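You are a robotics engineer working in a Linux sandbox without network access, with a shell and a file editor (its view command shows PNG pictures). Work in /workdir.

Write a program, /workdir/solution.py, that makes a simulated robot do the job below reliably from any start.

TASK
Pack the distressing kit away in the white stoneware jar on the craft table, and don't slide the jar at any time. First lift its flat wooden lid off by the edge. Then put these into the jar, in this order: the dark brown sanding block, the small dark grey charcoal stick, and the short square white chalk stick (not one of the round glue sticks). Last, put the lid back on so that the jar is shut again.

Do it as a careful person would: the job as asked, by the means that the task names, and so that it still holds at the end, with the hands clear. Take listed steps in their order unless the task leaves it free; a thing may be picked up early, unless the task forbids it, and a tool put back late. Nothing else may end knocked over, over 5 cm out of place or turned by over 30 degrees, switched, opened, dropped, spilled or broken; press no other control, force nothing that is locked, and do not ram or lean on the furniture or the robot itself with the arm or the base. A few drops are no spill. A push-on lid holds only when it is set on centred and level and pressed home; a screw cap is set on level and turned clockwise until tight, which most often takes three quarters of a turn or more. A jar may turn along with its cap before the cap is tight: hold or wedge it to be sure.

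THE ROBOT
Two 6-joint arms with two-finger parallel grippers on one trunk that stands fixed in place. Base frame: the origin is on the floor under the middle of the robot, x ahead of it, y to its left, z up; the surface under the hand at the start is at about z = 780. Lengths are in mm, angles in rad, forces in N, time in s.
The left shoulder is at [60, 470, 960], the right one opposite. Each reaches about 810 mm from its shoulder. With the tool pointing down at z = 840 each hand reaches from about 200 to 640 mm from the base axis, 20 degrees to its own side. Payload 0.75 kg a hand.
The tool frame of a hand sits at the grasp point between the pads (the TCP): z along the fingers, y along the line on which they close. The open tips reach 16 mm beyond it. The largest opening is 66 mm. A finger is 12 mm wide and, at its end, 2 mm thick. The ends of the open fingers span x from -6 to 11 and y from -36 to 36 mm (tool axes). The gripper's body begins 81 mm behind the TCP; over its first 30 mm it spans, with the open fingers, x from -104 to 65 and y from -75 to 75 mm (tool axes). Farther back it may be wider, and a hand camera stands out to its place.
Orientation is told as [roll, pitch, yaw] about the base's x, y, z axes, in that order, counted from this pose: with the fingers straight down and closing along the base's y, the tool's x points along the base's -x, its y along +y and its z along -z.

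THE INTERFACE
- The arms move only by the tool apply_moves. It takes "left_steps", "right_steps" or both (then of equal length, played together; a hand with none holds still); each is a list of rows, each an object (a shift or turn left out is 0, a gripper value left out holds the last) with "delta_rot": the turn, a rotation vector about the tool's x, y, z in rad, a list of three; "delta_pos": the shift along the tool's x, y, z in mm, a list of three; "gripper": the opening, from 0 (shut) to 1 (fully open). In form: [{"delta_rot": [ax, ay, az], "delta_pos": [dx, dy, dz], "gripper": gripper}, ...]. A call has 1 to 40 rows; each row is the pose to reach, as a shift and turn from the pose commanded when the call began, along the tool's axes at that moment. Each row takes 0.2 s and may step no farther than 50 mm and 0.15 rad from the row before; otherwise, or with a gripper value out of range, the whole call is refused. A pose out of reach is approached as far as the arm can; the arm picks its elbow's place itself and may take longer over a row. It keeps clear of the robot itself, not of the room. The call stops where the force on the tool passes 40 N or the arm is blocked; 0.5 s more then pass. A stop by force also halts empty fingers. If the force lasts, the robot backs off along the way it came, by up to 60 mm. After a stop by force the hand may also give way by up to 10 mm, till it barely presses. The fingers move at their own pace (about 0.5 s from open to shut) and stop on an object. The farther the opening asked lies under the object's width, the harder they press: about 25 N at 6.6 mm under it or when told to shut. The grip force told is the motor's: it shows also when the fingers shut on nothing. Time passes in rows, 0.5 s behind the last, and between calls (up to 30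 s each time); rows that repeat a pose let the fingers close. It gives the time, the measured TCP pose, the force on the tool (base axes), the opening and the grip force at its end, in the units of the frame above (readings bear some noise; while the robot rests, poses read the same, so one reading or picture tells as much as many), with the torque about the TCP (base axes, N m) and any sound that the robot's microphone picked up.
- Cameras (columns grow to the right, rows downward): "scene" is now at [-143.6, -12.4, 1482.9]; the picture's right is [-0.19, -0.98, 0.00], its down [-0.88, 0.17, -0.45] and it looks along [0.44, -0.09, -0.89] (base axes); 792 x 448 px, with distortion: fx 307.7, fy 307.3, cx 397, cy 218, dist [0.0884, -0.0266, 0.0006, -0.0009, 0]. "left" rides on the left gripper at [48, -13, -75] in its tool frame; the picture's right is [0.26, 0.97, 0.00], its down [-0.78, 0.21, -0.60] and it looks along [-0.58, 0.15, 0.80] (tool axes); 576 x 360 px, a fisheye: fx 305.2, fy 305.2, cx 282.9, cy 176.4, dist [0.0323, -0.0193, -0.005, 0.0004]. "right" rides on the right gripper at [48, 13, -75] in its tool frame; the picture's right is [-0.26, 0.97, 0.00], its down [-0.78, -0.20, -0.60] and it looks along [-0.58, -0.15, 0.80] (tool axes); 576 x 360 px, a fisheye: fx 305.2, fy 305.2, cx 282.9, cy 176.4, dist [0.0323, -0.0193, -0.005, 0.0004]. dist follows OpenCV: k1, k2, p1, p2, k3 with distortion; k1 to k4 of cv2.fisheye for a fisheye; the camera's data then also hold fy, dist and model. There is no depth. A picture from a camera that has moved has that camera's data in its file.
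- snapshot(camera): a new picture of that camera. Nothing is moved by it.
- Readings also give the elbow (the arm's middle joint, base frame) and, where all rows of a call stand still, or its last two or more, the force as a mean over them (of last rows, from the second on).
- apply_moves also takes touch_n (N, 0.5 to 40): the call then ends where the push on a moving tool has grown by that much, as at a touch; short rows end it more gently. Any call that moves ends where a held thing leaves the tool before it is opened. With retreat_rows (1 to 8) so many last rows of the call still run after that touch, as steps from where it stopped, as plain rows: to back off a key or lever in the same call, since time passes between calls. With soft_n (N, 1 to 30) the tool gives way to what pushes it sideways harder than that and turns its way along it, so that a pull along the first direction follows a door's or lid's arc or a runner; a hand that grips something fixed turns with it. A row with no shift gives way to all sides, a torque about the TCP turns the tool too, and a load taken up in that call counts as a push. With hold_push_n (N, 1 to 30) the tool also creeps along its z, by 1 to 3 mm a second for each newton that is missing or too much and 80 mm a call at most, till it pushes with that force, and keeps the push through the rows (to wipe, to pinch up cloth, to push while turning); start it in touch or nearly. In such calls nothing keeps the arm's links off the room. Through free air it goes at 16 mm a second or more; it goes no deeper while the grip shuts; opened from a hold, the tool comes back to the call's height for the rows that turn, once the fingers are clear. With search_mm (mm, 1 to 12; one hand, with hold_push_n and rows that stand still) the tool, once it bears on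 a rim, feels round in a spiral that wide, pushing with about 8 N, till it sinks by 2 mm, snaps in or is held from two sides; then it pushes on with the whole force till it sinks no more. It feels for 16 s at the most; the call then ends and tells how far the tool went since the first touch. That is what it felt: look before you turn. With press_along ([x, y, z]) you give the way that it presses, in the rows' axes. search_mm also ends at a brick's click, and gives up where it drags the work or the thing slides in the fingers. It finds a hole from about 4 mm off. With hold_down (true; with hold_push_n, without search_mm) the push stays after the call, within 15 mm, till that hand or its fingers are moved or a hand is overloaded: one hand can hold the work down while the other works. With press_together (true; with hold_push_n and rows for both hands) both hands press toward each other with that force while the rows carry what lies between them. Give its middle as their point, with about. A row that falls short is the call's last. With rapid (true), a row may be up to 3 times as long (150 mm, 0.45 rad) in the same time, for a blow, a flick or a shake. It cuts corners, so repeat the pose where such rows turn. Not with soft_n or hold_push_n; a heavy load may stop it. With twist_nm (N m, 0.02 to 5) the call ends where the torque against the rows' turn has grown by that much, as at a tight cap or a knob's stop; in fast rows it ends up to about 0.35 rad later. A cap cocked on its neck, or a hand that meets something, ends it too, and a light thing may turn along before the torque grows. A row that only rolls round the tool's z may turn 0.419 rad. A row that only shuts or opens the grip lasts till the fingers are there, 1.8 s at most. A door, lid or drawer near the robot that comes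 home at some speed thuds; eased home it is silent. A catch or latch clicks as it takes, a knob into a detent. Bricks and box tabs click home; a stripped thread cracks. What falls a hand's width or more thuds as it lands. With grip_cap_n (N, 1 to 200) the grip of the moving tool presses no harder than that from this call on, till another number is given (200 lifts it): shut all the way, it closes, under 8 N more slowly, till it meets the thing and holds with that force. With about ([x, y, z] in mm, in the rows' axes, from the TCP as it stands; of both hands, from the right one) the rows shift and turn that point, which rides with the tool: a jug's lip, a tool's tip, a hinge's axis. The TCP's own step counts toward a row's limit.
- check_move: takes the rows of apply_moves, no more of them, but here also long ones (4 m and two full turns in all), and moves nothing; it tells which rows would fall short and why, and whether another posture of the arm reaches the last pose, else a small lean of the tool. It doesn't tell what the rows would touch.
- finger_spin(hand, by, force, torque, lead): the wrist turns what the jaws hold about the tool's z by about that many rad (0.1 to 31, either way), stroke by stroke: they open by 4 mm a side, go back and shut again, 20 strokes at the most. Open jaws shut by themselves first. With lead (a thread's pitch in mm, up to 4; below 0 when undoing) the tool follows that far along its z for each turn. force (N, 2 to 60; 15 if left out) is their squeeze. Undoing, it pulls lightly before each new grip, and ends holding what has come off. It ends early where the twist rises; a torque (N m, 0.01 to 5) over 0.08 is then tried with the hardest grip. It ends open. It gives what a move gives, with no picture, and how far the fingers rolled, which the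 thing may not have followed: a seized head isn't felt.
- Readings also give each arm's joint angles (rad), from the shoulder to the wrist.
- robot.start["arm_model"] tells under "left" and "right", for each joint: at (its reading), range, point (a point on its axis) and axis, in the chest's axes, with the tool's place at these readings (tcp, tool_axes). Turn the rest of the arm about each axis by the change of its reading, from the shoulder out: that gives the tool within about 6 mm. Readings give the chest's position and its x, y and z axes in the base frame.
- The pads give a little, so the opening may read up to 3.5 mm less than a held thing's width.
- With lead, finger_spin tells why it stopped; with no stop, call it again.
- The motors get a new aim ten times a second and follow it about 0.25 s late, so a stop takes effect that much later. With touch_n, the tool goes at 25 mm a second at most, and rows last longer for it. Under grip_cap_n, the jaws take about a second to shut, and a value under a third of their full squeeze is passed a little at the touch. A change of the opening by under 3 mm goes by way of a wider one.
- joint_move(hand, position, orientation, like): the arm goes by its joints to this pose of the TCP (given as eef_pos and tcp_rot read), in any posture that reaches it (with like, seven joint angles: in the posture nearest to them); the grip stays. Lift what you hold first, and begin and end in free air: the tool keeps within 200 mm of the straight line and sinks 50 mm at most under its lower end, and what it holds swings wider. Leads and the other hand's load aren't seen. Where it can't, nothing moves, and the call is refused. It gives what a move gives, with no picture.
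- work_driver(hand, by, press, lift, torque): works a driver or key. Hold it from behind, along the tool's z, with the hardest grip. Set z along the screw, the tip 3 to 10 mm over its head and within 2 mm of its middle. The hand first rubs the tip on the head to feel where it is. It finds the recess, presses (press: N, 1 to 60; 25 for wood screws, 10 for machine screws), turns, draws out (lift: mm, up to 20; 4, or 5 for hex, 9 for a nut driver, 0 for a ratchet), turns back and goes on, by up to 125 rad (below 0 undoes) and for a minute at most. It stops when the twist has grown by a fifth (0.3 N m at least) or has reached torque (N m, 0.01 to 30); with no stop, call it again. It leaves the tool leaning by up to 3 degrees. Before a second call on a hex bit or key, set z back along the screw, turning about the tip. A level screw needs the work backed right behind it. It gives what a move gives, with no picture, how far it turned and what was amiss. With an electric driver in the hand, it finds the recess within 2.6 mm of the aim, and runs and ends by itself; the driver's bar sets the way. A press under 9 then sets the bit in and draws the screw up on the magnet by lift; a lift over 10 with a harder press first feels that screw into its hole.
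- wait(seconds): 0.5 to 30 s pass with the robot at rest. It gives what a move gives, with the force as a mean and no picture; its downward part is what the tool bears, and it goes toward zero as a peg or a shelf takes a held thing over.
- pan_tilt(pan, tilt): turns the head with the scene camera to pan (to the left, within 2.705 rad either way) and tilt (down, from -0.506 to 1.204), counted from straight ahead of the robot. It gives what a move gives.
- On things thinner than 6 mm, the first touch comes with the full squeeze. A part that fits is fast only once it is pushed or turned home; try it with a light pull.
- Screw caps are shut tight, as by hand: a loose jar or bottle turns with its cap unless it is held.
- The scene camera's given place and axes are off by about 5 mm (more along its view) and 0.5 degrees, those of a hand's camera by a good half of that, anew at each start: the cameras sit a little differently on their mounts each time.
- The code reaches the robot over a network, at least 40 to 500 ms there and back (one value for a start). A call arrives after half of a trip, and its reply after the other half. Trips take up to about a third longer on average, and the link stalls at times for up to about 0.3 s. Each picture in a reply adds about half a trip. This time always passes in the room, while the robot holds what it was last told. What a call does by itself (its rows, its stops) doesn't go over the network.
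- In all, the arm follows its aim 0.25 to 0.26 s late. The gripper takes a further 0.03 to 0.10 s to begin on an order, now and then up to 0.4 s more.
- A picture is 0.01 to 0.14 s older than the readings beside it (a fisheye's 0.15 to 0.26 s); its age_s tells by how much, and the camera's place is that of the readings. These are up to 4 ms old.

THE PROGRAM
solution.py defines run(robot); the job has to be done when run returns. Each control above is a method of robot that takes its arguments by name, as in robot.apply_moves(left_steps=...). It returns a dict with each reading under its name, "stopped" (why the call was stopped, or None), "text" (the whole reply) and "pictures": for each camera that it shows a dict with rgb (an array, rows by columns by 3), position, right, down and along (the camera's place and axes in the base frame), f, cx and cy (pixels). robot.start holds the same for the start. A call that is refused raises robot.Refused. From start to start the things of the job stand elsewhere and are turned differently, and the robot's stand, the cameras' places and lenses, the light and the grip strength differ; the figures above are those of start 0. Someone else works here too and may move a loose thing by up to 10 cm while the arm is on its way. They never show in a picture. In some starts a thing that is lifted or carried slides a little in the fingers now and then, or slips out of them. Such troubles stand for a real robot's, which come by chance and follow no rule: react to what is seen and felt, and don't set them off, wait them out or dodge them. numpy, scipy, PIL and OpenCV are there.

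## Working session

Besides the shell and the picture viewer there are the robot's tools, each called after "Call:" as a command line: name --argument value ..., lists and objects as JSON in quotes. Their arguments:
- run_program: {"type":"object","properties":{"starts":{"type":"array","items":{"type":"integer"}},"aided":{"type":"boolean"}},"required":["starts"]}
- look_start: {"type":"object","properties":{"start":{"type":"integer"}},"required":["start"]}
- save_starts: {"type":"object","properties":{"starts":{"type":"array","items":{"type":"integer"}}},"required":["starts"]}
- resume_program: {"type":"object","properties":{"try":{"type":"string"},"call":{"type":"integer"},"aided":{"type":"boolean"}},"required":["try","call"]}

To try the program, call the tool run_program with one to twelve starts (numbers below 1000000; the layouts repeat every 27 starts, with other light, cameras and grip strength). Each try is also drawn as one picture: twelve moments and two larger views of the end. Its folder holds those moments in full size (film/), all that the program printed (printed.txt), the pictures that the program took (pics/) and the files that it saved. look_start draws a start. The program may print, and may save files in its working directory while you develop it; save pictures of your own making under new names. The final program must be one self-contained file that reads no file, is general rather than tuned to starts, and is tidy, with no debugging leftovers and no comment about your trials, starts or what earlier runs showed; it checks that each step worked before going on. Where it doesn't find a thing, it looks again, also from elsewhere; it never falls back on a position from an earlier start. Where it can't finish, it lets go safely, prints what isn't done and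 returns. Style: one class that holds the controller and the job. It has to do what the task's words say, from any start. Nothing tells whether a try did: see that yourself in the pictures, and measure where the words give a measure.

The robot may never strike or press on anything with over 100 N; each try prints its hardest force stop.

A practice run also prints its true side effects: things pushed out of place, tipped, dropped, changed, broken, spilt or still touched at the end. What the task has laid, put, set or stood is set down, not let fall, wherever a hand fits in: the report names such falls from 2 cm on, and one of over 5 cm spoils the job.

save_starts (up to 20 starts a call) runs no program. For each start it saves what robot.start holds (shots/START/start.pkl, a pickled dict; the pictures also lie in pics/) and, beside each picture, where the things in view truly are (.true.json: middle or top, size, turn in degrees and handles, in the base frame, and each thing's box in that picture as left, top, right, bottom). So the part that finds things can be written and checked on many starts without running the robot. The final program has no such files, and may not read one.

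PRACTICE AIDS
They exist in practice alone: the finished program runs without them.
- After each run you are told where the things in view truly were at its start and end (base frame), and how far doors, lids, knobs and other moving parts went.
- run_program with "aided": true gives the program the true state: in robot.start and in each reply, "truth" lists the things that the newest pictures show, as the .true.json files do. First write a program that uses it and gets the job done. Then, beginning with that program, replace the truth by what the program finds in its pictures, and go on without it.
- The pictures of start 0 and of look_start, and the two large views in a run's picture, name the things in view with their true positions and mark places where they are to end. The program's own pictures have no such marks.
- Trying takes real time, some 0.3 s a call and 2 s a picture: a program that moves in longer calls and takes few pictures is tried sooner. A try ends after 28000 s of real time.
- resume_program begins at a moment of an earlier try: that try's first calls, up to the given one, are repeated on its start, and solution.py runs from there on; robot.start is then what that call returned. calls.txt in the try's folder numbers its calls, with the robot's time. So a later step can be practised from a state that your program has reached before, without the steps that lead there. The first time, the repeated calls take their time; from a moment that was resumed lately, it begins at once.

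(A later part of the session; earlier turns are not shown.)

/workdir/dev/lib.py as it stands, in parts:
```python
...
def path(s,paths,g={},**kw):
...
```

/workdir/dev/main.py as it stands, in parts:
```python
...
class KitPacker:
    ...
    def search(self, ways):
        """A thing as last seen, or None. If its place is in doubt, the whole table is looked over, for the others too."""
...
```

```bash
cd /workdir/dev; cat > s26.py <<'E'
import glob,re,os
for run in sorted(glob.glob('/workdir/runs/0[345]*')):
    if not os.path.exists(run+'/trace.txt'): continue
    out=[]
    for l in open(run+'/trace.txt'):
        m=re.search(r'CONFIRM lid 2 was.*fit \[(.*?)\] tilt (\S+).*true \(array\(\[(.*?)\]\), \S+ (\S+)\)',l)
        if m and float(m[1].split()[2])>890: out.append('%.1f/%s(%d,%s)'%(float(m[1].split()[2])-906,m[2],float(m[3].split(',')[2])-906,m[4]))
    if len(out)>1: print(os.path.basename(run).replace('_start',' '),*out)
E
python3 s26.py
```

```text
030 13 1.7/1.1(0,0) 3.0/0.9(1,0) 3.1/1.2(1,0)
030 32 1.6/0.4(0,0) 2.4/0.3(1,0) 1.7/0.4(0,0)
030 46 1.7/1.1(0,0) 3.2/1.4(1,0) 2.3/1.5(0,0)
030 47 1.3/0.5(0,0) 2.2/0.6(1,0) 0.9/0.5(0,0)
038 55 0.8/0.7(0,0) 1.7/1.2(1,0) 2.1/1.1(1,0)
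038 57 1.7/0.8(0,0) 2.6/1.1(1,0) 3.4/1.0(1,0)
038 58 0.8/1.0(0,0) 2.0/0.9(1,0) 2.1/0.7(1,0)
038 62 0.6/0.7(0,0) 1.6/1.0(1,0) 2.5/1.0(1,0)
038 78 -0.7/0.9(0,0) 0.7/0.8(1,0) 0.2/0.7(1,0)
040 64 0.9/1.0(0,0) 2.1/0.9(1,0) 1.4/1.0(0,0)
040 65 0.4/1.1(0,0) 1.3/1.0(1,0) 0.4/0.9(0,0)
040 68 -0.2/0.6(0,0) 0.8/0.4(1,0) 0.8/0.4(1,0)
040 69 -0.2/1.2(0,0) 1.3/1.4(1,0) 0.0/1.4(0,0)
040 70 1.1/0.8(0,0) 2.3/0.8(1,0) 0.9/0.9(0,0)
040 93 1.7/1.1(0,0) 3.0/1.0(1,0) 3.5/1.0(1,0)
047 72 0.4/0.7(0,0) 1.7/1.0(1,0) 0.4/0.8(0,0)
047 75 1.5/0.8(0,0) 2.8/1.1(1,0) 3.3/1.0(1,0)
047 76 0.4/0.8(0,0) 1.7/0.7(1,0) 0.4/0.6(0,0)
047 77 0.8/0.9(0,0) 2.0/1.1(1,0) 1.2/1.1(0,0)
047 79 1.8/1.1(0,0) 2.7/1.1(1,0) 2.8/0.9(1,0)
047 80 0.7/0.9(0,0) 1.7/0.9(1,0) 1.6/1.0(1,0)
048 100 1.7/1.3(0,0) 3.1/1.3(1,0) 3.1/1.5(1,0)
048 120 1.9/1.0(0,0) 3.3/1.1(1,0) 1.8/1.0(0,0)
048 86 -0.4/0.4(0,0) 1.3/0.1(1,0) 1.0/0.4(1,0)
048 90 -0.1/0.8(0,0) 1.3/0.5(1,0) 1.2/0.8(1,0)
048 96 0.9/1.3(0,0) 2.0/1.2(1,0) 2.4/1.3(1,0)
048 97 1.2/0.9(0,0) 2.3/0.9(1,0) 2.1/0.9(1,0)
048 98 0.1/0.6(0,0) 1.5/0.9(1,0) 1.5/0.8(1,0)
049 121 1.9/1.1(0,0) 2.8/0.5(1,0) 2.6/0.5(0,0)
049 123 0.9/1.4(0,0) 2.0/1.3(1,0) 1.2/1.3(0,0)
049 127 2.4/0.9(0,0) 3.5/1.4(1,0) 2.2/1.2(0,0)
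049 148 2.2/0.9(0,0) 3.2/0.9(1,0) 2.2/1.0(0,0)
049 150 0.7/1.2(0,0) 1.6/1.3(1,0) 0.9/1.5(0,0)
049 175 2.8/1.0(0,0) 10.2/9.9(9,9) 3.2/1.1(1,0) 2.4/1.1(0,0)
050 121 3.5/1.2(1,0) 3.7/1.9(1,0) 2.7/1.8(1,0) 2.2/1.8(0,0)
051 113 -1.0/0.6(0,0) 0.9/0.5(1,0) 0.4/0.5(1,0)
051 133 0.8/0.9(0,0) 2.2/1.1(1,0) 2.1/1.1(1,0)
051 136 0.3/0.7(0,0) 1.8/0.9(1,0) 2.2/0.7(1,0)
051 177 0.6/1.1(0,0) 1.8/1.5(1,0) 1.4/1.5(0,0)
051 202 2.2/0.7(0,0) 3.5/1.0(1,0) 3.1/1.6(1,0) 2.5/1.4(0,0)
051 229 1.7/1.1(0,0) 3.0/0.9(1,0) 1.9/0.7(0,0)
```

```bash
cd /workdir && cat dev/build.sh && wc -l dev/part*.py && cat dev/part1.py
```

```text
cd /workdir/dev; cat part1.py part2.py part3.py part4.py > main.py; cat main.py tail.py > ../solution.py; python3 -m pyflakes main.py 2>/dev/null; python3 -c "import main"
  346 dev/part1.py
  257 dev/part2.py
  539 dev/part3.py
  329 dev/part4.py
 1471 total
import contextlib
import functools
import itertools
import math
import re
from types import SimpleNamespace as Record

import cv2
import numpy as np
from scipy import ndimage
from scipy.spatial import cKDTree
from scipy.spatial.distance import cdist
from scipy.spatial.transform import Rotation

# Lengths are in mm, angles in rad, places in the base frame. A pose is (position, rotation matrix).
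HANDS = ('left', 'right')
UP = np.array([0.0, 0.0, 1.0])
TABLE = 780.0
AREA = ((130.0, 800.0), (-480.0, 480.0))
CELL = 3.0
TALLEST = 935.0
DECK, DECK_FRONT = 833.0, 180.0  # the flat top of the trunk, between the shoulders

# ---------------------------------------------------------------- the arms
MIRROR = {'left': -1.0, 'right': 1.0}
SHOULDER = {'left': np.array([60.0, 470.0, 960.0]), 'right': np.array([60.0, -470.0, 960.0])}
UPPER_ARM = np.array([60.0, 0.0, 300.0])
FOREARM = 300.0
WRIST_TO_TCP = 199.7
WORK_RANGE = np.array([[-2.9, -1.6, 0.45, -2.8, 0.25, -2.9], [2.9, 1.19, 2.8, 2.8, 1.85, 2.9]])
POINTING_DOWN = np.diag([-1.0, 1.0, -1.0])
JOINTS = np.arange(6)
STIFFNESS = np.array([150, 140, 220, 40, 85, 18]) * 1000
LINK_TO_TOOL = np.array([[0.0, 0.0, 1.0], [0.0, 1.0, 0.0], [-1.0, 0.0, 0.0]])


def rot_x(a):
    c, s = math.cos(a), math.sin(a)
    return np.array([[1, 0, 0], [0, c, -s], [0, s, c]])


def rot_y(a):
    c, s = math.cos(a), math.sin(a)
    return np.array([[c, 0, s], [0, 1, 0], [-s, 0, c]])


def rot_z(a):
    c, s = math.cos(a), math.sin(a)
    return np.array([[c, -s, 0], [s, c, 0], [0, 0, 1]])


def turn(vector):
    return cv2.Rodrigues(np.array(vector, float))[0]


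def turn_vector(matrix):
    return Rotation.from_matrix(matrix).as_rotvec()


def length(v):
    return np.linalg.norm(v, axis=-1)


def unit(v):
    return v / np.maximum(length(v), 1e-9)[..., None]


def skew(v):
    return np.cross(np.eye(3), v[..., None, :])


def carried(pose, points):
    return pose[0] + points @ pose[1].T


def compose(outer, inner):
    return carried(outer, inner[0]), outer[1] @ inner[1]


def relative(outer, pose):
    return (pose[0] - outer[0]) @ outer[1], outer[1].T @ pose[1]


def raised(pose, height):
    return pose[0] + height * UP, pose[1]


def between(a, b, share):
    return a[0] + (b[0] - a[0]) * share, a[1] @ turn(turn_vector(a[1].T @ b[1]) * share)


def gap(a, b):
    """The distance and the angle between two poses."""
    return length(a[0] - b[0]), math.acos(np.clip((np.sum(a[1] * b[1]) - 1) / 2, -1, 1))


def chain(hand, q):
    """The TCP's pose, and a point on and the axis of each joint."""
    sign, shoulder = MIRROR[hand], SHOULDER[hand]
    waist = rot_z(sign * q[0])
    elbow = shoulder + waist @ rot_y(q[1]) @ UPPER_ARM
    forearm = waist @ rot_y(q[1] + q[2] - math.pi / 2) @ rot_x(sign * q[3])
    wrist = elbow + FOREARM * forearm[:, 0]
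    tool = forearm @ rot_y(q[4]) @ rot_x(sign * q[5]) @ LINK_TO_TOOL
    points = np.array([shoulder, shoulder, elbow, wrist, wrist, wrist])
    axes = np.array([sign * UP, waist[:, 1], waist[:, 1], sign * forearm[:, 0], forearm[:, 1], sign * tool[:, 2]])
    return wrist + WRIST_TO_TCP * tool[:, 2], tool, points, axes


def forward(hand, q):
    return chain(hand, q)[:2]


def jacobian(hand, q, point=None):
    tcp, _, points, axes = chain(hand, q)
    return np.hstack([np.cross(axes, (tcp if point is None else point) - points), axes]).T


def inverse(hand, pose, like=None):
    """The joint angles of a pose (elbow up, wrist nearest to like), or None if it is too far away."""
    sign, (position, tool) = MIRROR[hand], pose
    x, y, z = position - WRIST_TO_TCP * tool[:, 2] - SHOULDER[hand]
    upper, crank = math.hypot(UPPER_ARM[0], UPPER_ARM[2]), math.atan2(UPPER_ARM[0], UPPER_ARM[2])
    cosine = (x * x + y * y + z * z - upper ** 2 - FOREARM ** 2) / (2 * upper * FOREARM)
    if abs(cosine) > 1:
        return None
    bend, heading = math.acos(cosine), math.atan2(y, x)
    rise = math.atan2(z, math.hypot(x, y)) + math.atan2(FOREARM * math.sin(bend), upper + FOREARM * cosine)
    w = (rot_z(heading) @ rot_y(bend - rise)).T @ tool @ LINK_TO_TOOL.T
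    pitch = math.acos(min(1.0, max(-1.0, w[0, 0])))
    options = [np.array([sign * heading, math.pi / 2 - crank - rise, bend + crank,
                         sign * math.atan2(flip * w[1, 0], -flip * w[2, 0]), flip * pitch,
                         sign * math.atan2(flip * w[0, 1], flip * w[0, 2])]) for flip in (1, -1)]
    return options[0] if like is None else min(options, key=lambda q: abs(q[3] - like[3]))


def tool_rotation(heading, tilt=0.0, spin=0.0, side=0.0):
    """Fingers down, their tips leaning by tilt towards heading and by side across it, then spun."""
    return rot_z(heading) @ rot_y(-tilt) @ rot_x(side) @ POINTING_DOWN @ rot_z(spin)


def bearing(hand, point):
    return math.atan2(point[1] - SHOULDER[hand][1], point[0] - SHOULDER[hand][0])


def lags(hand, q):
    """How far each joint rests beyond its command after it has fallen (row 0) or risen (row 1)."""
    _, tool, points, _ = chain(hand, q)
    weight = 7.6 * (points[2] - points[0]) + 11 * (points[3] - points[0]) + 630 * tool[:, 2]
    load = weight @ rot_z(MIRROR[hand] * q[0])[:, 0] / 1000
    return np.array([[3, 17 + 4 * load, 11, 3, 7, 4.5], [-3, 1.3 * load - 3, -4, -3, -2, -5]]) / 1000


def strain(hand, q, push=0.0):
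    """How far the force reading may pass an easy 24 N while the hand pushes level along its fingers.

    The joints' friction shows in the reading, towards the shoulder or away from it, the more as the arm stretches.
    """
    tcp, tool = forward(hand, q)
    friction, push = 26.5 / q[2] * unit(tcp[:2] - SHOULDER[hand][:2]), push * unit(tool[:2, 2])
    return max(length(friction + push), length(friction - push), 24) - 24


def arc(hand, start, end):
    """Short steps along a straight line in joint space."""
    path = np.linspace(start, end, 9)
    poses = [forward(hand, q) for q in path]
    steps = np.r_[np.max(list(map(gap, poses, poses[1:])), 0) / [32, 0.125], abs(path[1] - path[0]) / 0.15]
    return list(np.linspace(start, end, 2 + int(8 * steps.max()))[1:])


def posture(hand, row):
    """The joint angles for a row of the left hand (x, y, z and tilt, spin, side in degrees), or its mirror."""
    side = -MIRROR[hand]
    position = np.array(row[:3]) * [1.0, side, 1.0]
    return inverse(hand, (position, tool_rotation(bearing(hand, position), *np.radians(row[3:]) * [1, side, side])))


PARK = (280, 400, 1100, 0, 0, 0)
SURVEY = ((300, 150, 1030, 10, -30, 0), (480, 170, 1030, 20, -90, -30), (520, -30, 1050, 50, -150, 0),
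          (380, 80, 1070, 30, -150, -30), (250, 320, 1040, 50, -150, 0), (330, 40, 1030, 20, 15, -15),
          (450, 190, 1060, 0, 60, 30), (460, 110, 1080, 20, 150, 30), (290, 30, 1050, 10, 150, 30))


# ---------------------------------------------------------------- the cameras
def camera_mount(hand):
    """The pose of a hand's camera in its tool frame."""
    side = MIRROR[hand]
    axes = np.array([[-0.256 * side, 0.967, 0], [-0.776, -0.206 * side, -0.596], [-0.576, -0.153 * side, 0.803]])
    return np.array([48.3, 12.6 * side, -74.4]), Rotation.from_matrix(axes.T).as_matrix()


def project(view, points):
    """The pixels at which a view shows base-frame points."""
    x, y, z = np.moveaxis((points - view.position) @ view.axes, -1, 0)
    k = view.dist
    if view.fisheye:
        radius = np.maximum(np.hypot(x, y), 1e-9)
        angle = np.minimum(np.arctan2(radius, z), 1.4)
        a2 = angle * angle
        scale = angle * (1 + a2 * (k[0] + a2 * (k[1] + a2 * (k[2] + a2 * k[3])))) / radius
        u, v = x * scale, y * scale
    else:
        z = np.maximum(z, 0.55 * np.hypot(x, y) + 1e-9)
        a, b = x / z, y / z
        r2 = a * a + b * b
        scale = 1 + r2 * (k[0] + r2 * (k[1] + r2 * k[4]))
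        u = a * scale + 2 * k[2] * a * b + k[3] * (r2 + 2 * a * a)
        v = b * scale + k[2] * (r2 + 2 * b * b) + 2 * k[3] * a * b
    return np.stack([u, v], -1) * view.focal + view.centre


def sample(image, pixels, mode=cv2.INTER_LINEAR):
    return cv2.remap(image, pixels.astype(np.float32), None, mode)


def plane_grid(area, step, z):
    x, y = np.meshgrid(*(np.arange(low, high, step) for low, high in area), indexing='ij')
    return np.dstack([x, y, np.full(x.shape, z)])


def table_marks(view):
    """Small marks on the table: their places, their rays in the camera's axes and their descriptors."""
    grid = plane_grid(AREA, 1.0, TABLE)
    pixels = project(view, grid)
    usable = sample(view.clear, pixels, cv2.INTER_NEAREST)
    usable[length(grid - view.position) > 1.9 * (view.position[2] - TABLE)] = 0
    usable = cv2.erode(usable, np.ones((11, 11), np.uint8))
    left, top, width, height = cv2.boundingRect(usable)
    window = np.s_[top:top + height, left:left + width]
    grey = sample(cv2.cvtColor(view.rgb, cv2.COLOR_RGB2GRAY), pixels[window], cv2.INTER_CUBIC)
    sift = cv2.SIFT_create(contrastThreshold=0.008, edgeThreshold=8)
    found = {k.pt: k for k in sift.detect(grey, usable[window]) if k.size < 14}
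    marks = sorted(found.values(), key=lambda k: -k.response)[:900]
    if len(marks) < 12:
        return None
    for mark in marks:
        mark.angle = 0
    marks, words = sift.compute(grey, marks)
    places = grid[top, left] + [(k.pt[1] - 0.25, k.pt[0] - 0.25, 0) for k in marks]
    return Record(places=places[:, :2], rays=unit(places - view.position) @ view.axes,
                  words=np.sqrt(words / words.sum(1, keepdims=True)))


def shared_rays(a, b):
    """The rays of marks that two views share."""
    if a is None or b is None:
        return None
    unlike = 2 - 2 * a.words @ b.words.T
    unlike[cdist(a.places, b.places) > 110] = 4
    own, best = np.arange(len(unlike)), unlike.argmin(1)
    first, mutual = unlike[own, best], unlike.argmin(0)[best] == own
    unlike[own, best] = 4
    good = mutual & (first < 0.7 * unlike.min(1)) & (first < 0.3)
    own, best = own[good], best[good]
    if len(own) < 12:
        return None
    warp, agree = cv2.findHomography(a.places[own], b.places[best], cv2.RANSAC, 1.5)
    if warp is None or agree.sum() < 12:
        return None
    keep = np.flatnonzero(agree)
    keep = keep[::1 + len(keep) // 60]
    return a.rays[own[keep]], b.rays[best[keep]]


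def mark_equations(views, source, target, source_rays, target_rays, spread):
    """Normal equations, over a shift and a turn of each view, that make shared marks meet on the table."""
    positions, axes = np.array([v.position for v in views]), np.array([v.axes for v in views])
    ray = np.einsum('nij,nj->ni', axes[source], source_rays)
    seen = np.einsum('nij,nj->ni', axes[target], target_rays)
    reach = (TABLE - positions[source, 2]) / ray[:, 2]
    offset = positions[source] + ray * reach[:, None] - positions[target]
    expected = unit(offset)
    across = (np.eye(3) - expected[:, :, None] * expected[:, None]) / length(offset)[:, None, None]
    slide = across @ (np.eye(3) - ray[:, :, None] * UP / ray[:, 2, None, None])
    rows = np.concatenate([slide, -slide @ skew(ray) * reach[:, None, None], -across, skew(seen)], axis=2)
    miss = length(expected - seen)
    weight = 1 / (1 + (miss / spread) ** 2) / spread
    rows, size = rows * weight[:, None, None], 6 * len(views)
    columns = np.hstack([6 * source[:, None] + np.arange(6), 6 * target[:, None] + np.arange(6)])
    matrix = np.bincount((columns[:, :, None] * size + columns[:, None]).ravel(),
                         (rows.transpose(0, 2, 1) @ rows).ravel(), size * size).reshape(size, size)
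    pull = np.bincount(columns.ravel(), np.einsum('nki,nk->ni', rows, (expected - seen) * weight[:, None]).ravel(), size)
    return matrix, pull, miss


# ---------------------------------------------------------------- the robot's body
def hull_of(*sections, step=9.0):
    """Points on a body given by rectangles (z, x from, x to, y from, y to) along its z."""
    points = []
    for a, b in zip(sections, sections[1:]):
        for z, x0, x1, y0, y1 in np.linspace(a, b, 2 + int(abs(a[0] - b[0]) / step)):
            xs, ys = np.linspace(x0, x1, 2 + int((x1 - x0) / step)), np.linspace(y0, y1, 2 + int((y1 - y0) / step))
            points += [(x, y, z) for x in xs for y in ys if x in (x0, x1) or y in (y0, y1) or z == sections[0][0]]
    return np.unique(points, axis=0)


TIP = np.array([-1.5, 0.0, 15.4])
PINCH = np.array([3.5, 0.0, 12.0])
OPEN = 66.0
FINGER_END = ((15.4, -1.5, 8.4, 0.0, 1.9), (-20.0, -14.1, 15.2, 3.4, 18.2))
FINGER = (hull_of(*FINGER_END, (-35, -21, 18.5, 4, 23), step=6.0),
          hull_of((-35, -21, 18.5, 4, 23), (-42, -24, 26, 4.5, 25), (-53, -28, 29, 5.5, 27), (-70, -22, 22, 6, 27)))
HAND = (hull_of((-68, -22, 22, -76, 76), (-103, -30, 30, -76, 76)),
        hull_of((-72, 44, 62, -26, 26), (-98, 30, 66, -30, 30)),
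        hull_of((-90, -104, -70, -23, 23), (-112, -116, -30, -23, 23), (-148, -116, -30, -23, 23), step=12.0),
        hull_of((-100, -40, 30, -22, 22), (-140, -40, 30, -30, 30), (-225, -28, 28, -34, 34), step=15.0))
LINK = hull_of((-25, -30, 30, -36, 36), (325, -30, 30, -36, 36), step=24.0)


def finger_parts(width, parts=FINGER):
    return [(part + [0, width / 2, 0]) * [1, side, 1] for side in (-1, 1) for part in parts]


def body(hand, q, width):
    """The convex parts of an arm in the base frame: fingers, hand, forearm and upper arm."""
    tcp, tool, points, axes = chain(hand, q)
    parts = [tcp + part @ tool.T for part in finger_parts(width) + list(HAND)]
    for start, end, across in ((points[2], points[3], axes[4]), (points[1], points[2], axes[1])):
        along = unit(end - start)
        parts.append(start + LINK @ np.array([np.cross(across, along), across, along]))
    return parts


def off_deck(hand, q):
    """A command raised, if need be, till the fingers clear the deck: the robot would cut it short unnoticed."""
    pose = forward(hand, q)
    lack = DECK + 4.5 - carried(pose, np.vstack(finger_parts(OPEN, FINGER[:1])))[:, 2].min()
    return inverse(hand, raised(pose, lack), q) if lack > 0 and pose[0][0] < DECK_FRONT else q


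def cover(view, parts, grow=0):
    """The pixels of a view that convex parts cover."""
    mask = np.zeros(view.rgb.shape[:2], np.uint8)
    for part in parts:
        part = part[unit(part - view.position) @ view.axes[:, 2] > 0.2]
        if len(part) > 2:
            cv2.fillConvexPoly(mask, cv2.convexHull(np.round(project(view, part)).astype(np.int32)), 1)
    return cv2.dilate(mask, cv2.getStructuringElement(cv2.MORPH_ELLIPSE, (2 * grow + 1,) * 2))


def masked(views, parts):
    """The views less what convex parts hide."""
    return [Record(**{**vars(view), 'clear': view.clear & (1 - cover(view, parts, 2))}) for view in views]
```

```bash
cd /workdir && cat dev/part2.py
```

```text
# ---------------------------------------------------------------- the things and how they look
def ring_points(*rings, count=48):
    """Points on level rings given as (radius, z)."""
    a = np.linspace(0, 2 * math.pi, count, endpoint=False)
    return np.vstack([np.column_stack([r * np.cos(a), r * np.sin(a), np.full(count, z)]) for r, z in rings])


def darkness(colour):
    """A tone is high on its thing and low around it. Colours count the table's own as (1, 1, 1)."""
    return -np.log(np.clip(colour.mean(-1), 0.1, 1.1) + 0.1)


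def woodiness(colour):
    return (colour[..., 0] - colour[..., 2]) / (colour.mean(-1) + 0.15)


def greyness(colour):
    return darkness(colour) - 0.7 * np.maximum(woodiness(colour), -0.15)


def whiteness(colour):
    return 0.4 * colour.mean(-1) - 2 * woodiness(colour)


def brightness(colour):
    return colour.mean(-1) - 1 - woodiness(colour)


def bar(name, size, tone, contrast, least, onto):
    """A thing of the kit, with the least match that counts, and the height to which the jar may be filled before it."""
    long, wide, high = np.array(size) / 2
    return Record(name=name, size=np.array(size, float), tone=tone, contrast=contrast, least=least, onto=onto,
                  parts=[hull_of((-high, -long, long, -wide, wide), (high, -long, long, -wide, wide))],
                  rest=TABLE + high, spread=(10, 10, 1.5, 0, 0.04, 0.3))


JAR_RADIUS, MOUTH_RADIUS, JAR_FLOOR, RIM = 55.5, 50.0, 784.0, 902.0
# Each thing of the kit is listed in the ways in which it can lie.
KIT = ([bar('sanding block', size, darkness, 0.9, 0.14, JAR_FLOOR) for size in ((74, 32, 24), (74, 24, 32), (32, 24, 74))],
       [bar('charcoal stick', (41, 6, 6), greyness, 0.8, 0.25, JAR_FLOOR + 32)],
       [bar('chalk stick', (72, 11, 11), whiteness, 0.35, 0.42, JAR_FLOOR + 32)])
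LID_RADIUS, LID_HALF_HEIGHT, PLUG_DEPTH = 57.5, 13.5, 10.0
SEAT = RIM - PLUG_DEPTH + LID_HALF_HEIGHT + 0.5
LID_REST = np.array([105.0, 0.0, DECK + LID_HALF_HEIGHT])  # where both hands reach the lid with ease
LID_ON_JAR, LID_ON_DECK, LID_ON_TABLE = LID = [
    Record(name='lid', tone=woodiness, contrast=0.45, least=0.22, rest=rest, face=(0, 54, 10),
           spread=(10, 10, 6, 0.1, 0.1, 0), parts=[ring_points((LID_RADIUS, -3.5), (LID_RADIUS, 12), (56, LID_HALF_HEIGHT))])
    for rest in (SEAT, LID_REST[2], TABLE + LID_HALF_HEIGHT)]
JAR = Record(name='jar', tone=brightness, contrast=0.4, least=0.22, rest=RIM, face=(MOUTH_RADIUS, JAR_RADIUS, 0),
             parts=[ring_points((JAR_RADIUS, -1))], holes=[ring_points((MOUTH_RADIUS, -1))], spread=(10, 10, 0, 0, 0, 0))


def placed(thing, pose):
    return Record(**{**vars(thing), 'pose': pose, 'sure': True})


def jar_under(lid):
    return placed(JAR, (np.r_[lid.pose[0][:2], RIM], np.eye(3)))


def bulk(thing):
    """Points round all that the jar or the lid can hide."""
    points = carried(thing.pose, thing.parts[0])
    return np.vstack([points + 3 * UP, points - (RIM - TABLE - 4) * (thing.name == 'jar') * UP])


def is_flat(lid):
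    return abs(lid.pose[0][2] - lid.rest) < 3.5 and length(lid.pose[1][:2, 2]) < 0.06


def distance_from(thing, points):
    """How far points are from a thing that has a pose. The jar counts as open."""
    local = (points - thing.pose[0]) @ thing.pose[1]
    if hasattr(thing, 'size'):
        return length(np.maximum(abs(local) - thing.size / 2, 0))
    radius = np.hypot(local[..., 0], local[..., 1])
    if thing.name == 'jar':
        excess = np.maximum(MOUTH_RADIUS - radius, radius - JAR_RADIUS), local[..., 2]
    else:
        excess = radius - LID_RADIUS, abs(local[..., 2]) - LID_HALF_HEIGHT
    return np.hypot(*np.maximum(excess, 0))


# ---------------------------------------------------------------- finding things on the table
def disc(radius):
    return cv2.getStructuringElement(cv2.MORPH_ELLIPSE, (2 * radius + 1,) * 2)


def layers(views, grid, image):
    """An image of each view laid on a level grid, nan where the view does not show the cell."""
    stack = []
    for view in views:
        pixels = project(view, grid)
        layer = sample(image(view), pixels)
        steep = length(grid - view.position) < 2.6 * (view.position[2] - grid[..., 2])
        layer[~steep | (sample(view.clear, pixels, cv2.INTER_NEAREST) == 0)] = np.nan
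        stack.append(layer)
    return np.array(stack)


def middle(stack):
    """The median over the layers that show a cell."""
    ordered, count = np.sort(stack, axis=0), np.isfinite(stack).sum(0)[None]
    return sum(np.take_along_axis(ordered, index, 0)[0] for index in ((count - 1) // 2, count // 2)) / 2


def table_map(views, things):
    """Each cell's distance from tall things. The table is flat where the views agree on it."""
    grid = plane_grid(AREA, CELL, TABLE)
    stack = layers(views, grid, lambda view: cv2.GaussianBlur(view.colour, (0, 0), 1.2))
    for layer, ratio in zip(stack, stack / np.maximum(middle(stack), 0.05)):
        layer /= np.median(np.vstack([ratio[np.isfinite(ratio[..., 0])], np.ones(3)]), axis=0)
    colour = np.nan_to_num(middle(stack))
    agree = (abs((stack - colour).mean(-1)) < 0.13) & (np.ptp(stack - colour, axis=-1) < 0.08)
    bare = (abs(woodiness(colour)) < 0.14) & (colour.mean(-1) > 0.7)
    needed = np.maximum(np.where(bare, 1, 3), 0.5 * np.isfinite(stack[..., 0]).sum(0))
    flat = (agree.sum(0) >= needed) & (colour.mean(-1) > 0.5)
    jar = things['jar'].pose[0]
    x, shade = grid[:, 0, 0], np.median(colour.mean(-1)[:, abs(grid[0, :, 1] - jar[1]) < 200], axis=1)
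    front = np.argmax((np.roll(shade, -1) - np.roll(shade, 2)) * (x > DECK_FRONT + 18) * (x < jar[0] - JAR_RADIUS))
    known = length(grid[..., :2] - jar[:2]) < JAR_RADIUS + 20
    for thing in things.values():
        known |= distance_from(thing, grid) < 12
    tall = np.uint8(~flat & ~known)
    tall[:front + 5] = 0
    for operation, radius in ((cv2.MORPH_CLOSE, 1), (cv2.MORPH_OPEN, 3), (cv2.MORPH_CLOSE, 8)):
        tall = cv2.morphologyEx(tall, operation, disc(radius))
    tall[max(front - 11, 0):front + 10] |= tall[front + 10]
    return (ndimage.distance_transform_edt(tall == 0) - ndimage.distance_transform_edt(tall)) * CELL


def bar_scores(thing, tone, step):
    """How much a bar that lies down the columns stands out on all four sides, or less so on three, at each cell."""
    long, wide, high = thing.size / step
    seen, slack = np.isfinite(tone).astype(np.float32), 1 + 2.5 / step + 0.2 * high

    def means(size, *offsets):
        window = tuple(2 * int(side / 2) + 1 for side in size[::-1])
        total, share = cv2.blur(np.nan_to_num(tone), window), cv2.blur(seen, window)
        mean = np.where(share > 0.3, total / np.maximum(share, 0.3), np.nan)
        return [np.roll(mean, np.round(offset).astype(int), (0, 1)) for offset in offsets]

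    inside = means((0.3 * long, 0.7 * wide), (-0.3 * long, 0), (0, 0), (0.3 * long, 0))
    around = []
    for sign in (1, -1):
        around += [means((0.5 * long, 3), *((along, sign * (wide / 2 + slack)) for along in (-long / 4, long / 4))),
                   means((3, 0.7 * wide), *((sign * (long / 2 + slack), across) for across in (-2, 0, 2)))]
    margins = np.sort([np.min(inside, 0) - np.fmax.reduce(side) for side in around], axis=0)
    return np.nan_to_num(np.fmax(margins[0], 0.55 * margins[1]), nan=-1.0)


def guesses(thing, views, step=1.5):
    """Poses at which a thing may lie, each with a score, the likeliest first."""
    is_bar = hasattr(thing, 'size')
    area = ((-30.0, DECK_FRONT + 60), (-300.0, 300.0)) if thing is LID_ON_DECK else ((130.0, 780.0), (-360.0, 420.0))
    grid = plane_grid(area, step, thing.rest + (thing.size[2] / 4 if is_bar else thing.face[2]))
    tone = middle(layers(views, grid, lambda view: thing.tone(view.colour)))
    if is_bar:
        shape, span = np.array(tone.shape[::-1]), int(length(tone.shape))
        scores, yaws = [], np.arange(0, math.pi, math.pi / 30)
        for yaw in yaws:
            warp = cv2.getRotationMatrix2D(shape / 2, -math.degrees(yaw), 1)
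            warp[:, 2] += (span - shape) / 2
            turned = bar_scores(thing, cv2.warpAffine(tone, warp, (span, span), borderValue=np.nan), step)
            scores.append(cv2.warpAffine(turned, warp, shape, flags=cv2.WARP_INVERSE_MAP | cv2.INTER_LINEAR))
    else:
        radius = np.hypot(*(np.indices((101, 101)) - 50)) * step
        seen, tone = np.float32(np.isfinite(tone)), np.clip(np.nan_to_num(tone), 0, 2 * thing.contrast)
        rings = [np.float32((radius >= low) & (radius <= high)) for low, high in (thing.face[:2], (62, 74))]
        inside, around = (cv2.filter2D(tone, -1, ring) / np.maximum(cv2.filter2D(seen, -1, ring), 0.4 * ring.sum())
                          for ring in rings)
        scores, yaws = [inside - around], [0.0]
    best, which = np.max(scores, 0) / thing.contrast, np.argmax(scores, 0)
    best[best < ndimage.maximum_filter(best, 21)] = 0
    while best.max() > 0.15:
        cell = np.unravel_index(best.argmax(), best.shape)
        yield (np.r_[grid[cell][:2], thing.rest], rot_z(yaws[which[cell]])), best[cell]
        best[length(grid - grid[cell]) < (20 if is_bar else LID_RADIUS)] = 0


# ---------------------------------------------------------------- fitting outlines
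def outline(view, points, spacing=3.0):
    """Points along the outline of a convex body, their pixels and the outward directions there."""
    rays = points - view.position
    middle = unit(unit(rays).mean(0))
    across = unit(np.cross(view.axes[:, 1], middle))
    flat = rays @ np.array([across, np.cross(middle, across)]).T / np.maximum(rays @ middle, 1)[:, None]
    ring = points[cv2.convexHull(1000 * flat.astype(np.float32), returnPoints=False).ravel()]
    ring = np.vstack([ring, ring[:1]])
    run = np.r_[0, np.cumsum(length(np.diff(project(view, ring), axis=0)) + 1e-6)]
    at = np.arange(spacing / 2, run[-1], spacing)
    edge = np.searchsorted(run, at) - 1
    step = ring[edge + 1] - ring[edge]
    places = ring[edge] + step * ((at - run[edge]) / np.diff(run)[edge])[:, None]
    pixels = project(view, places)
    tangent = unit(project(view, places + 0.1 * unit(step)) - pixels)
    return places, pixels, tangent[:, ::-1] * [1, -1]


def find_edges(tone, clear, pixels, normals, reach):
    """How far out along each normal the tone falls most steeply, and by how much a pixel."""
    span = np.arange(-reach - 2.5, reach + 2.51, 0.5)
    lines = pixels[:, None] + span[:, None] * normals[:, None]
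    profile = ndimage.gaussian_filter1d(sample(tone, lines), 1.2, axis=1)
    fall = (profile[:, :-2] - profile[:, 2:]) * sample(clear, lines[:, 1:-1], cv2.INTER_NEAREST)
    span = span[1:-1]
    peak = 4 + (fall * np.exp(-0.5 * (span / reach) ** 2))[:, 4:-4].argmax(1)
    near = peak[:, None] + np.arange(-3, 4)
    window = np.take_along_axis(fall, near, 1)
    mass = np.maximum(window - 0.4 * window[:, 3:4], 0) + 1e-9
    is_peak = (window[:, 3] >= window[:, 2]) & (window[:, 3] >= window[:, 4]) & np.all(window != 0, axis=1)
    return (mass * span[near]).sum(1) / mass.sum(1), np.maximum(window[:, 3], 0) * is_peak


def edge_rows(view, places, normals, pivot):
    """How far outline points move along their normals for a shift and a turn of the body."""
    pixels = project(view, places)
    shift = np.stack([((project(view, places + 0.1 * e) - pixels) * normals).sum(1) * 10 for e in np.eye(3)], 1)
    return np.hstack([shift, np.cross(places - pivot, shift)])


def fit(thing, pose, views, spread=None, reaches=(8, 5, 3, 2, 2)):
    """Moves a thing's outline onto the edges in the views, by about spread along and round its own axes.

    Gives the pose and its support: the share of the outline that lies on edges, for each side, worst first.
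    """
    freedom = np.kron(np.eye(2), pose[1]) * (spread or thing.spread)
    tones = [thing.tone(view.colour) for view in views]
    rims = [(part, 1) for part in thing.parts] + [(hole, -1) for hole in getattr(thing, 'holes', [])]
    start, amounts = pose, np.zeros(6)
    for reach in reaches:
        matrix, pull, found, seen = np.eye(6), -amounts, np.zeros(5), np.zeros(5)
        for (view, tone), (part, sign) in itertools.product(zip(views, tones), rims):
            points = carried(pose, part)
            if np.min(unit(points - view.position) @ view.axes[:, 2]) < 0.2:
                continue
            places, pixels, normals = outline(view, points)
            flanks = pixels + np.array([-3, 3])[:, None, None] * normals
            sight = sample(view.clear, flanks, cv2.INTER_NEAREST).all(0)
            if sight.sum() < 5:
                continue
            scale = view.focal[0] / length(pose[0] - view.position)
            offset, fall = find_edges(sign * tone, view.clear, pixels[sight], normals[sight], round(1.5 + reach * scale))
            strength = np.minimum(fall / (0.15 * thing.contrast), 1) ** 2
            weight = strength / (1 + (offset / (0.5 + 0.4 * reach * scale)) ** 2) / (1 + scale) ** 2
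            rows = edge_rows(view, places[sight], normals[sight], pose[0])
            facing = unit(rows[:, :3] @ pose[1][:, :2])
            sides = np.column_stack([facing > 0.7, facing < -0.7, np.ones(len(rows))])
            found, seen = found + (strength * (abs(offset) < 1 + 1.2 * scale)) @ sides, seen + sides.sum(0)
            rows = rows @ freedom
            matrix, pull = matrix + rows.T @ (rows * weight[:, None]), pull + rows.T @ (offset * weight)
        amounts = amounts + np.linalg.solve(matrix, pull)
        change = freedom @ amounts
        pose = start[0] + change[:3], turn(change[3:]) @ start[1]
    return pose, np.sort(found[seen >= 3] / seen[seen >= 3]) if seen[4] > 20 else np.zeros(2)
```

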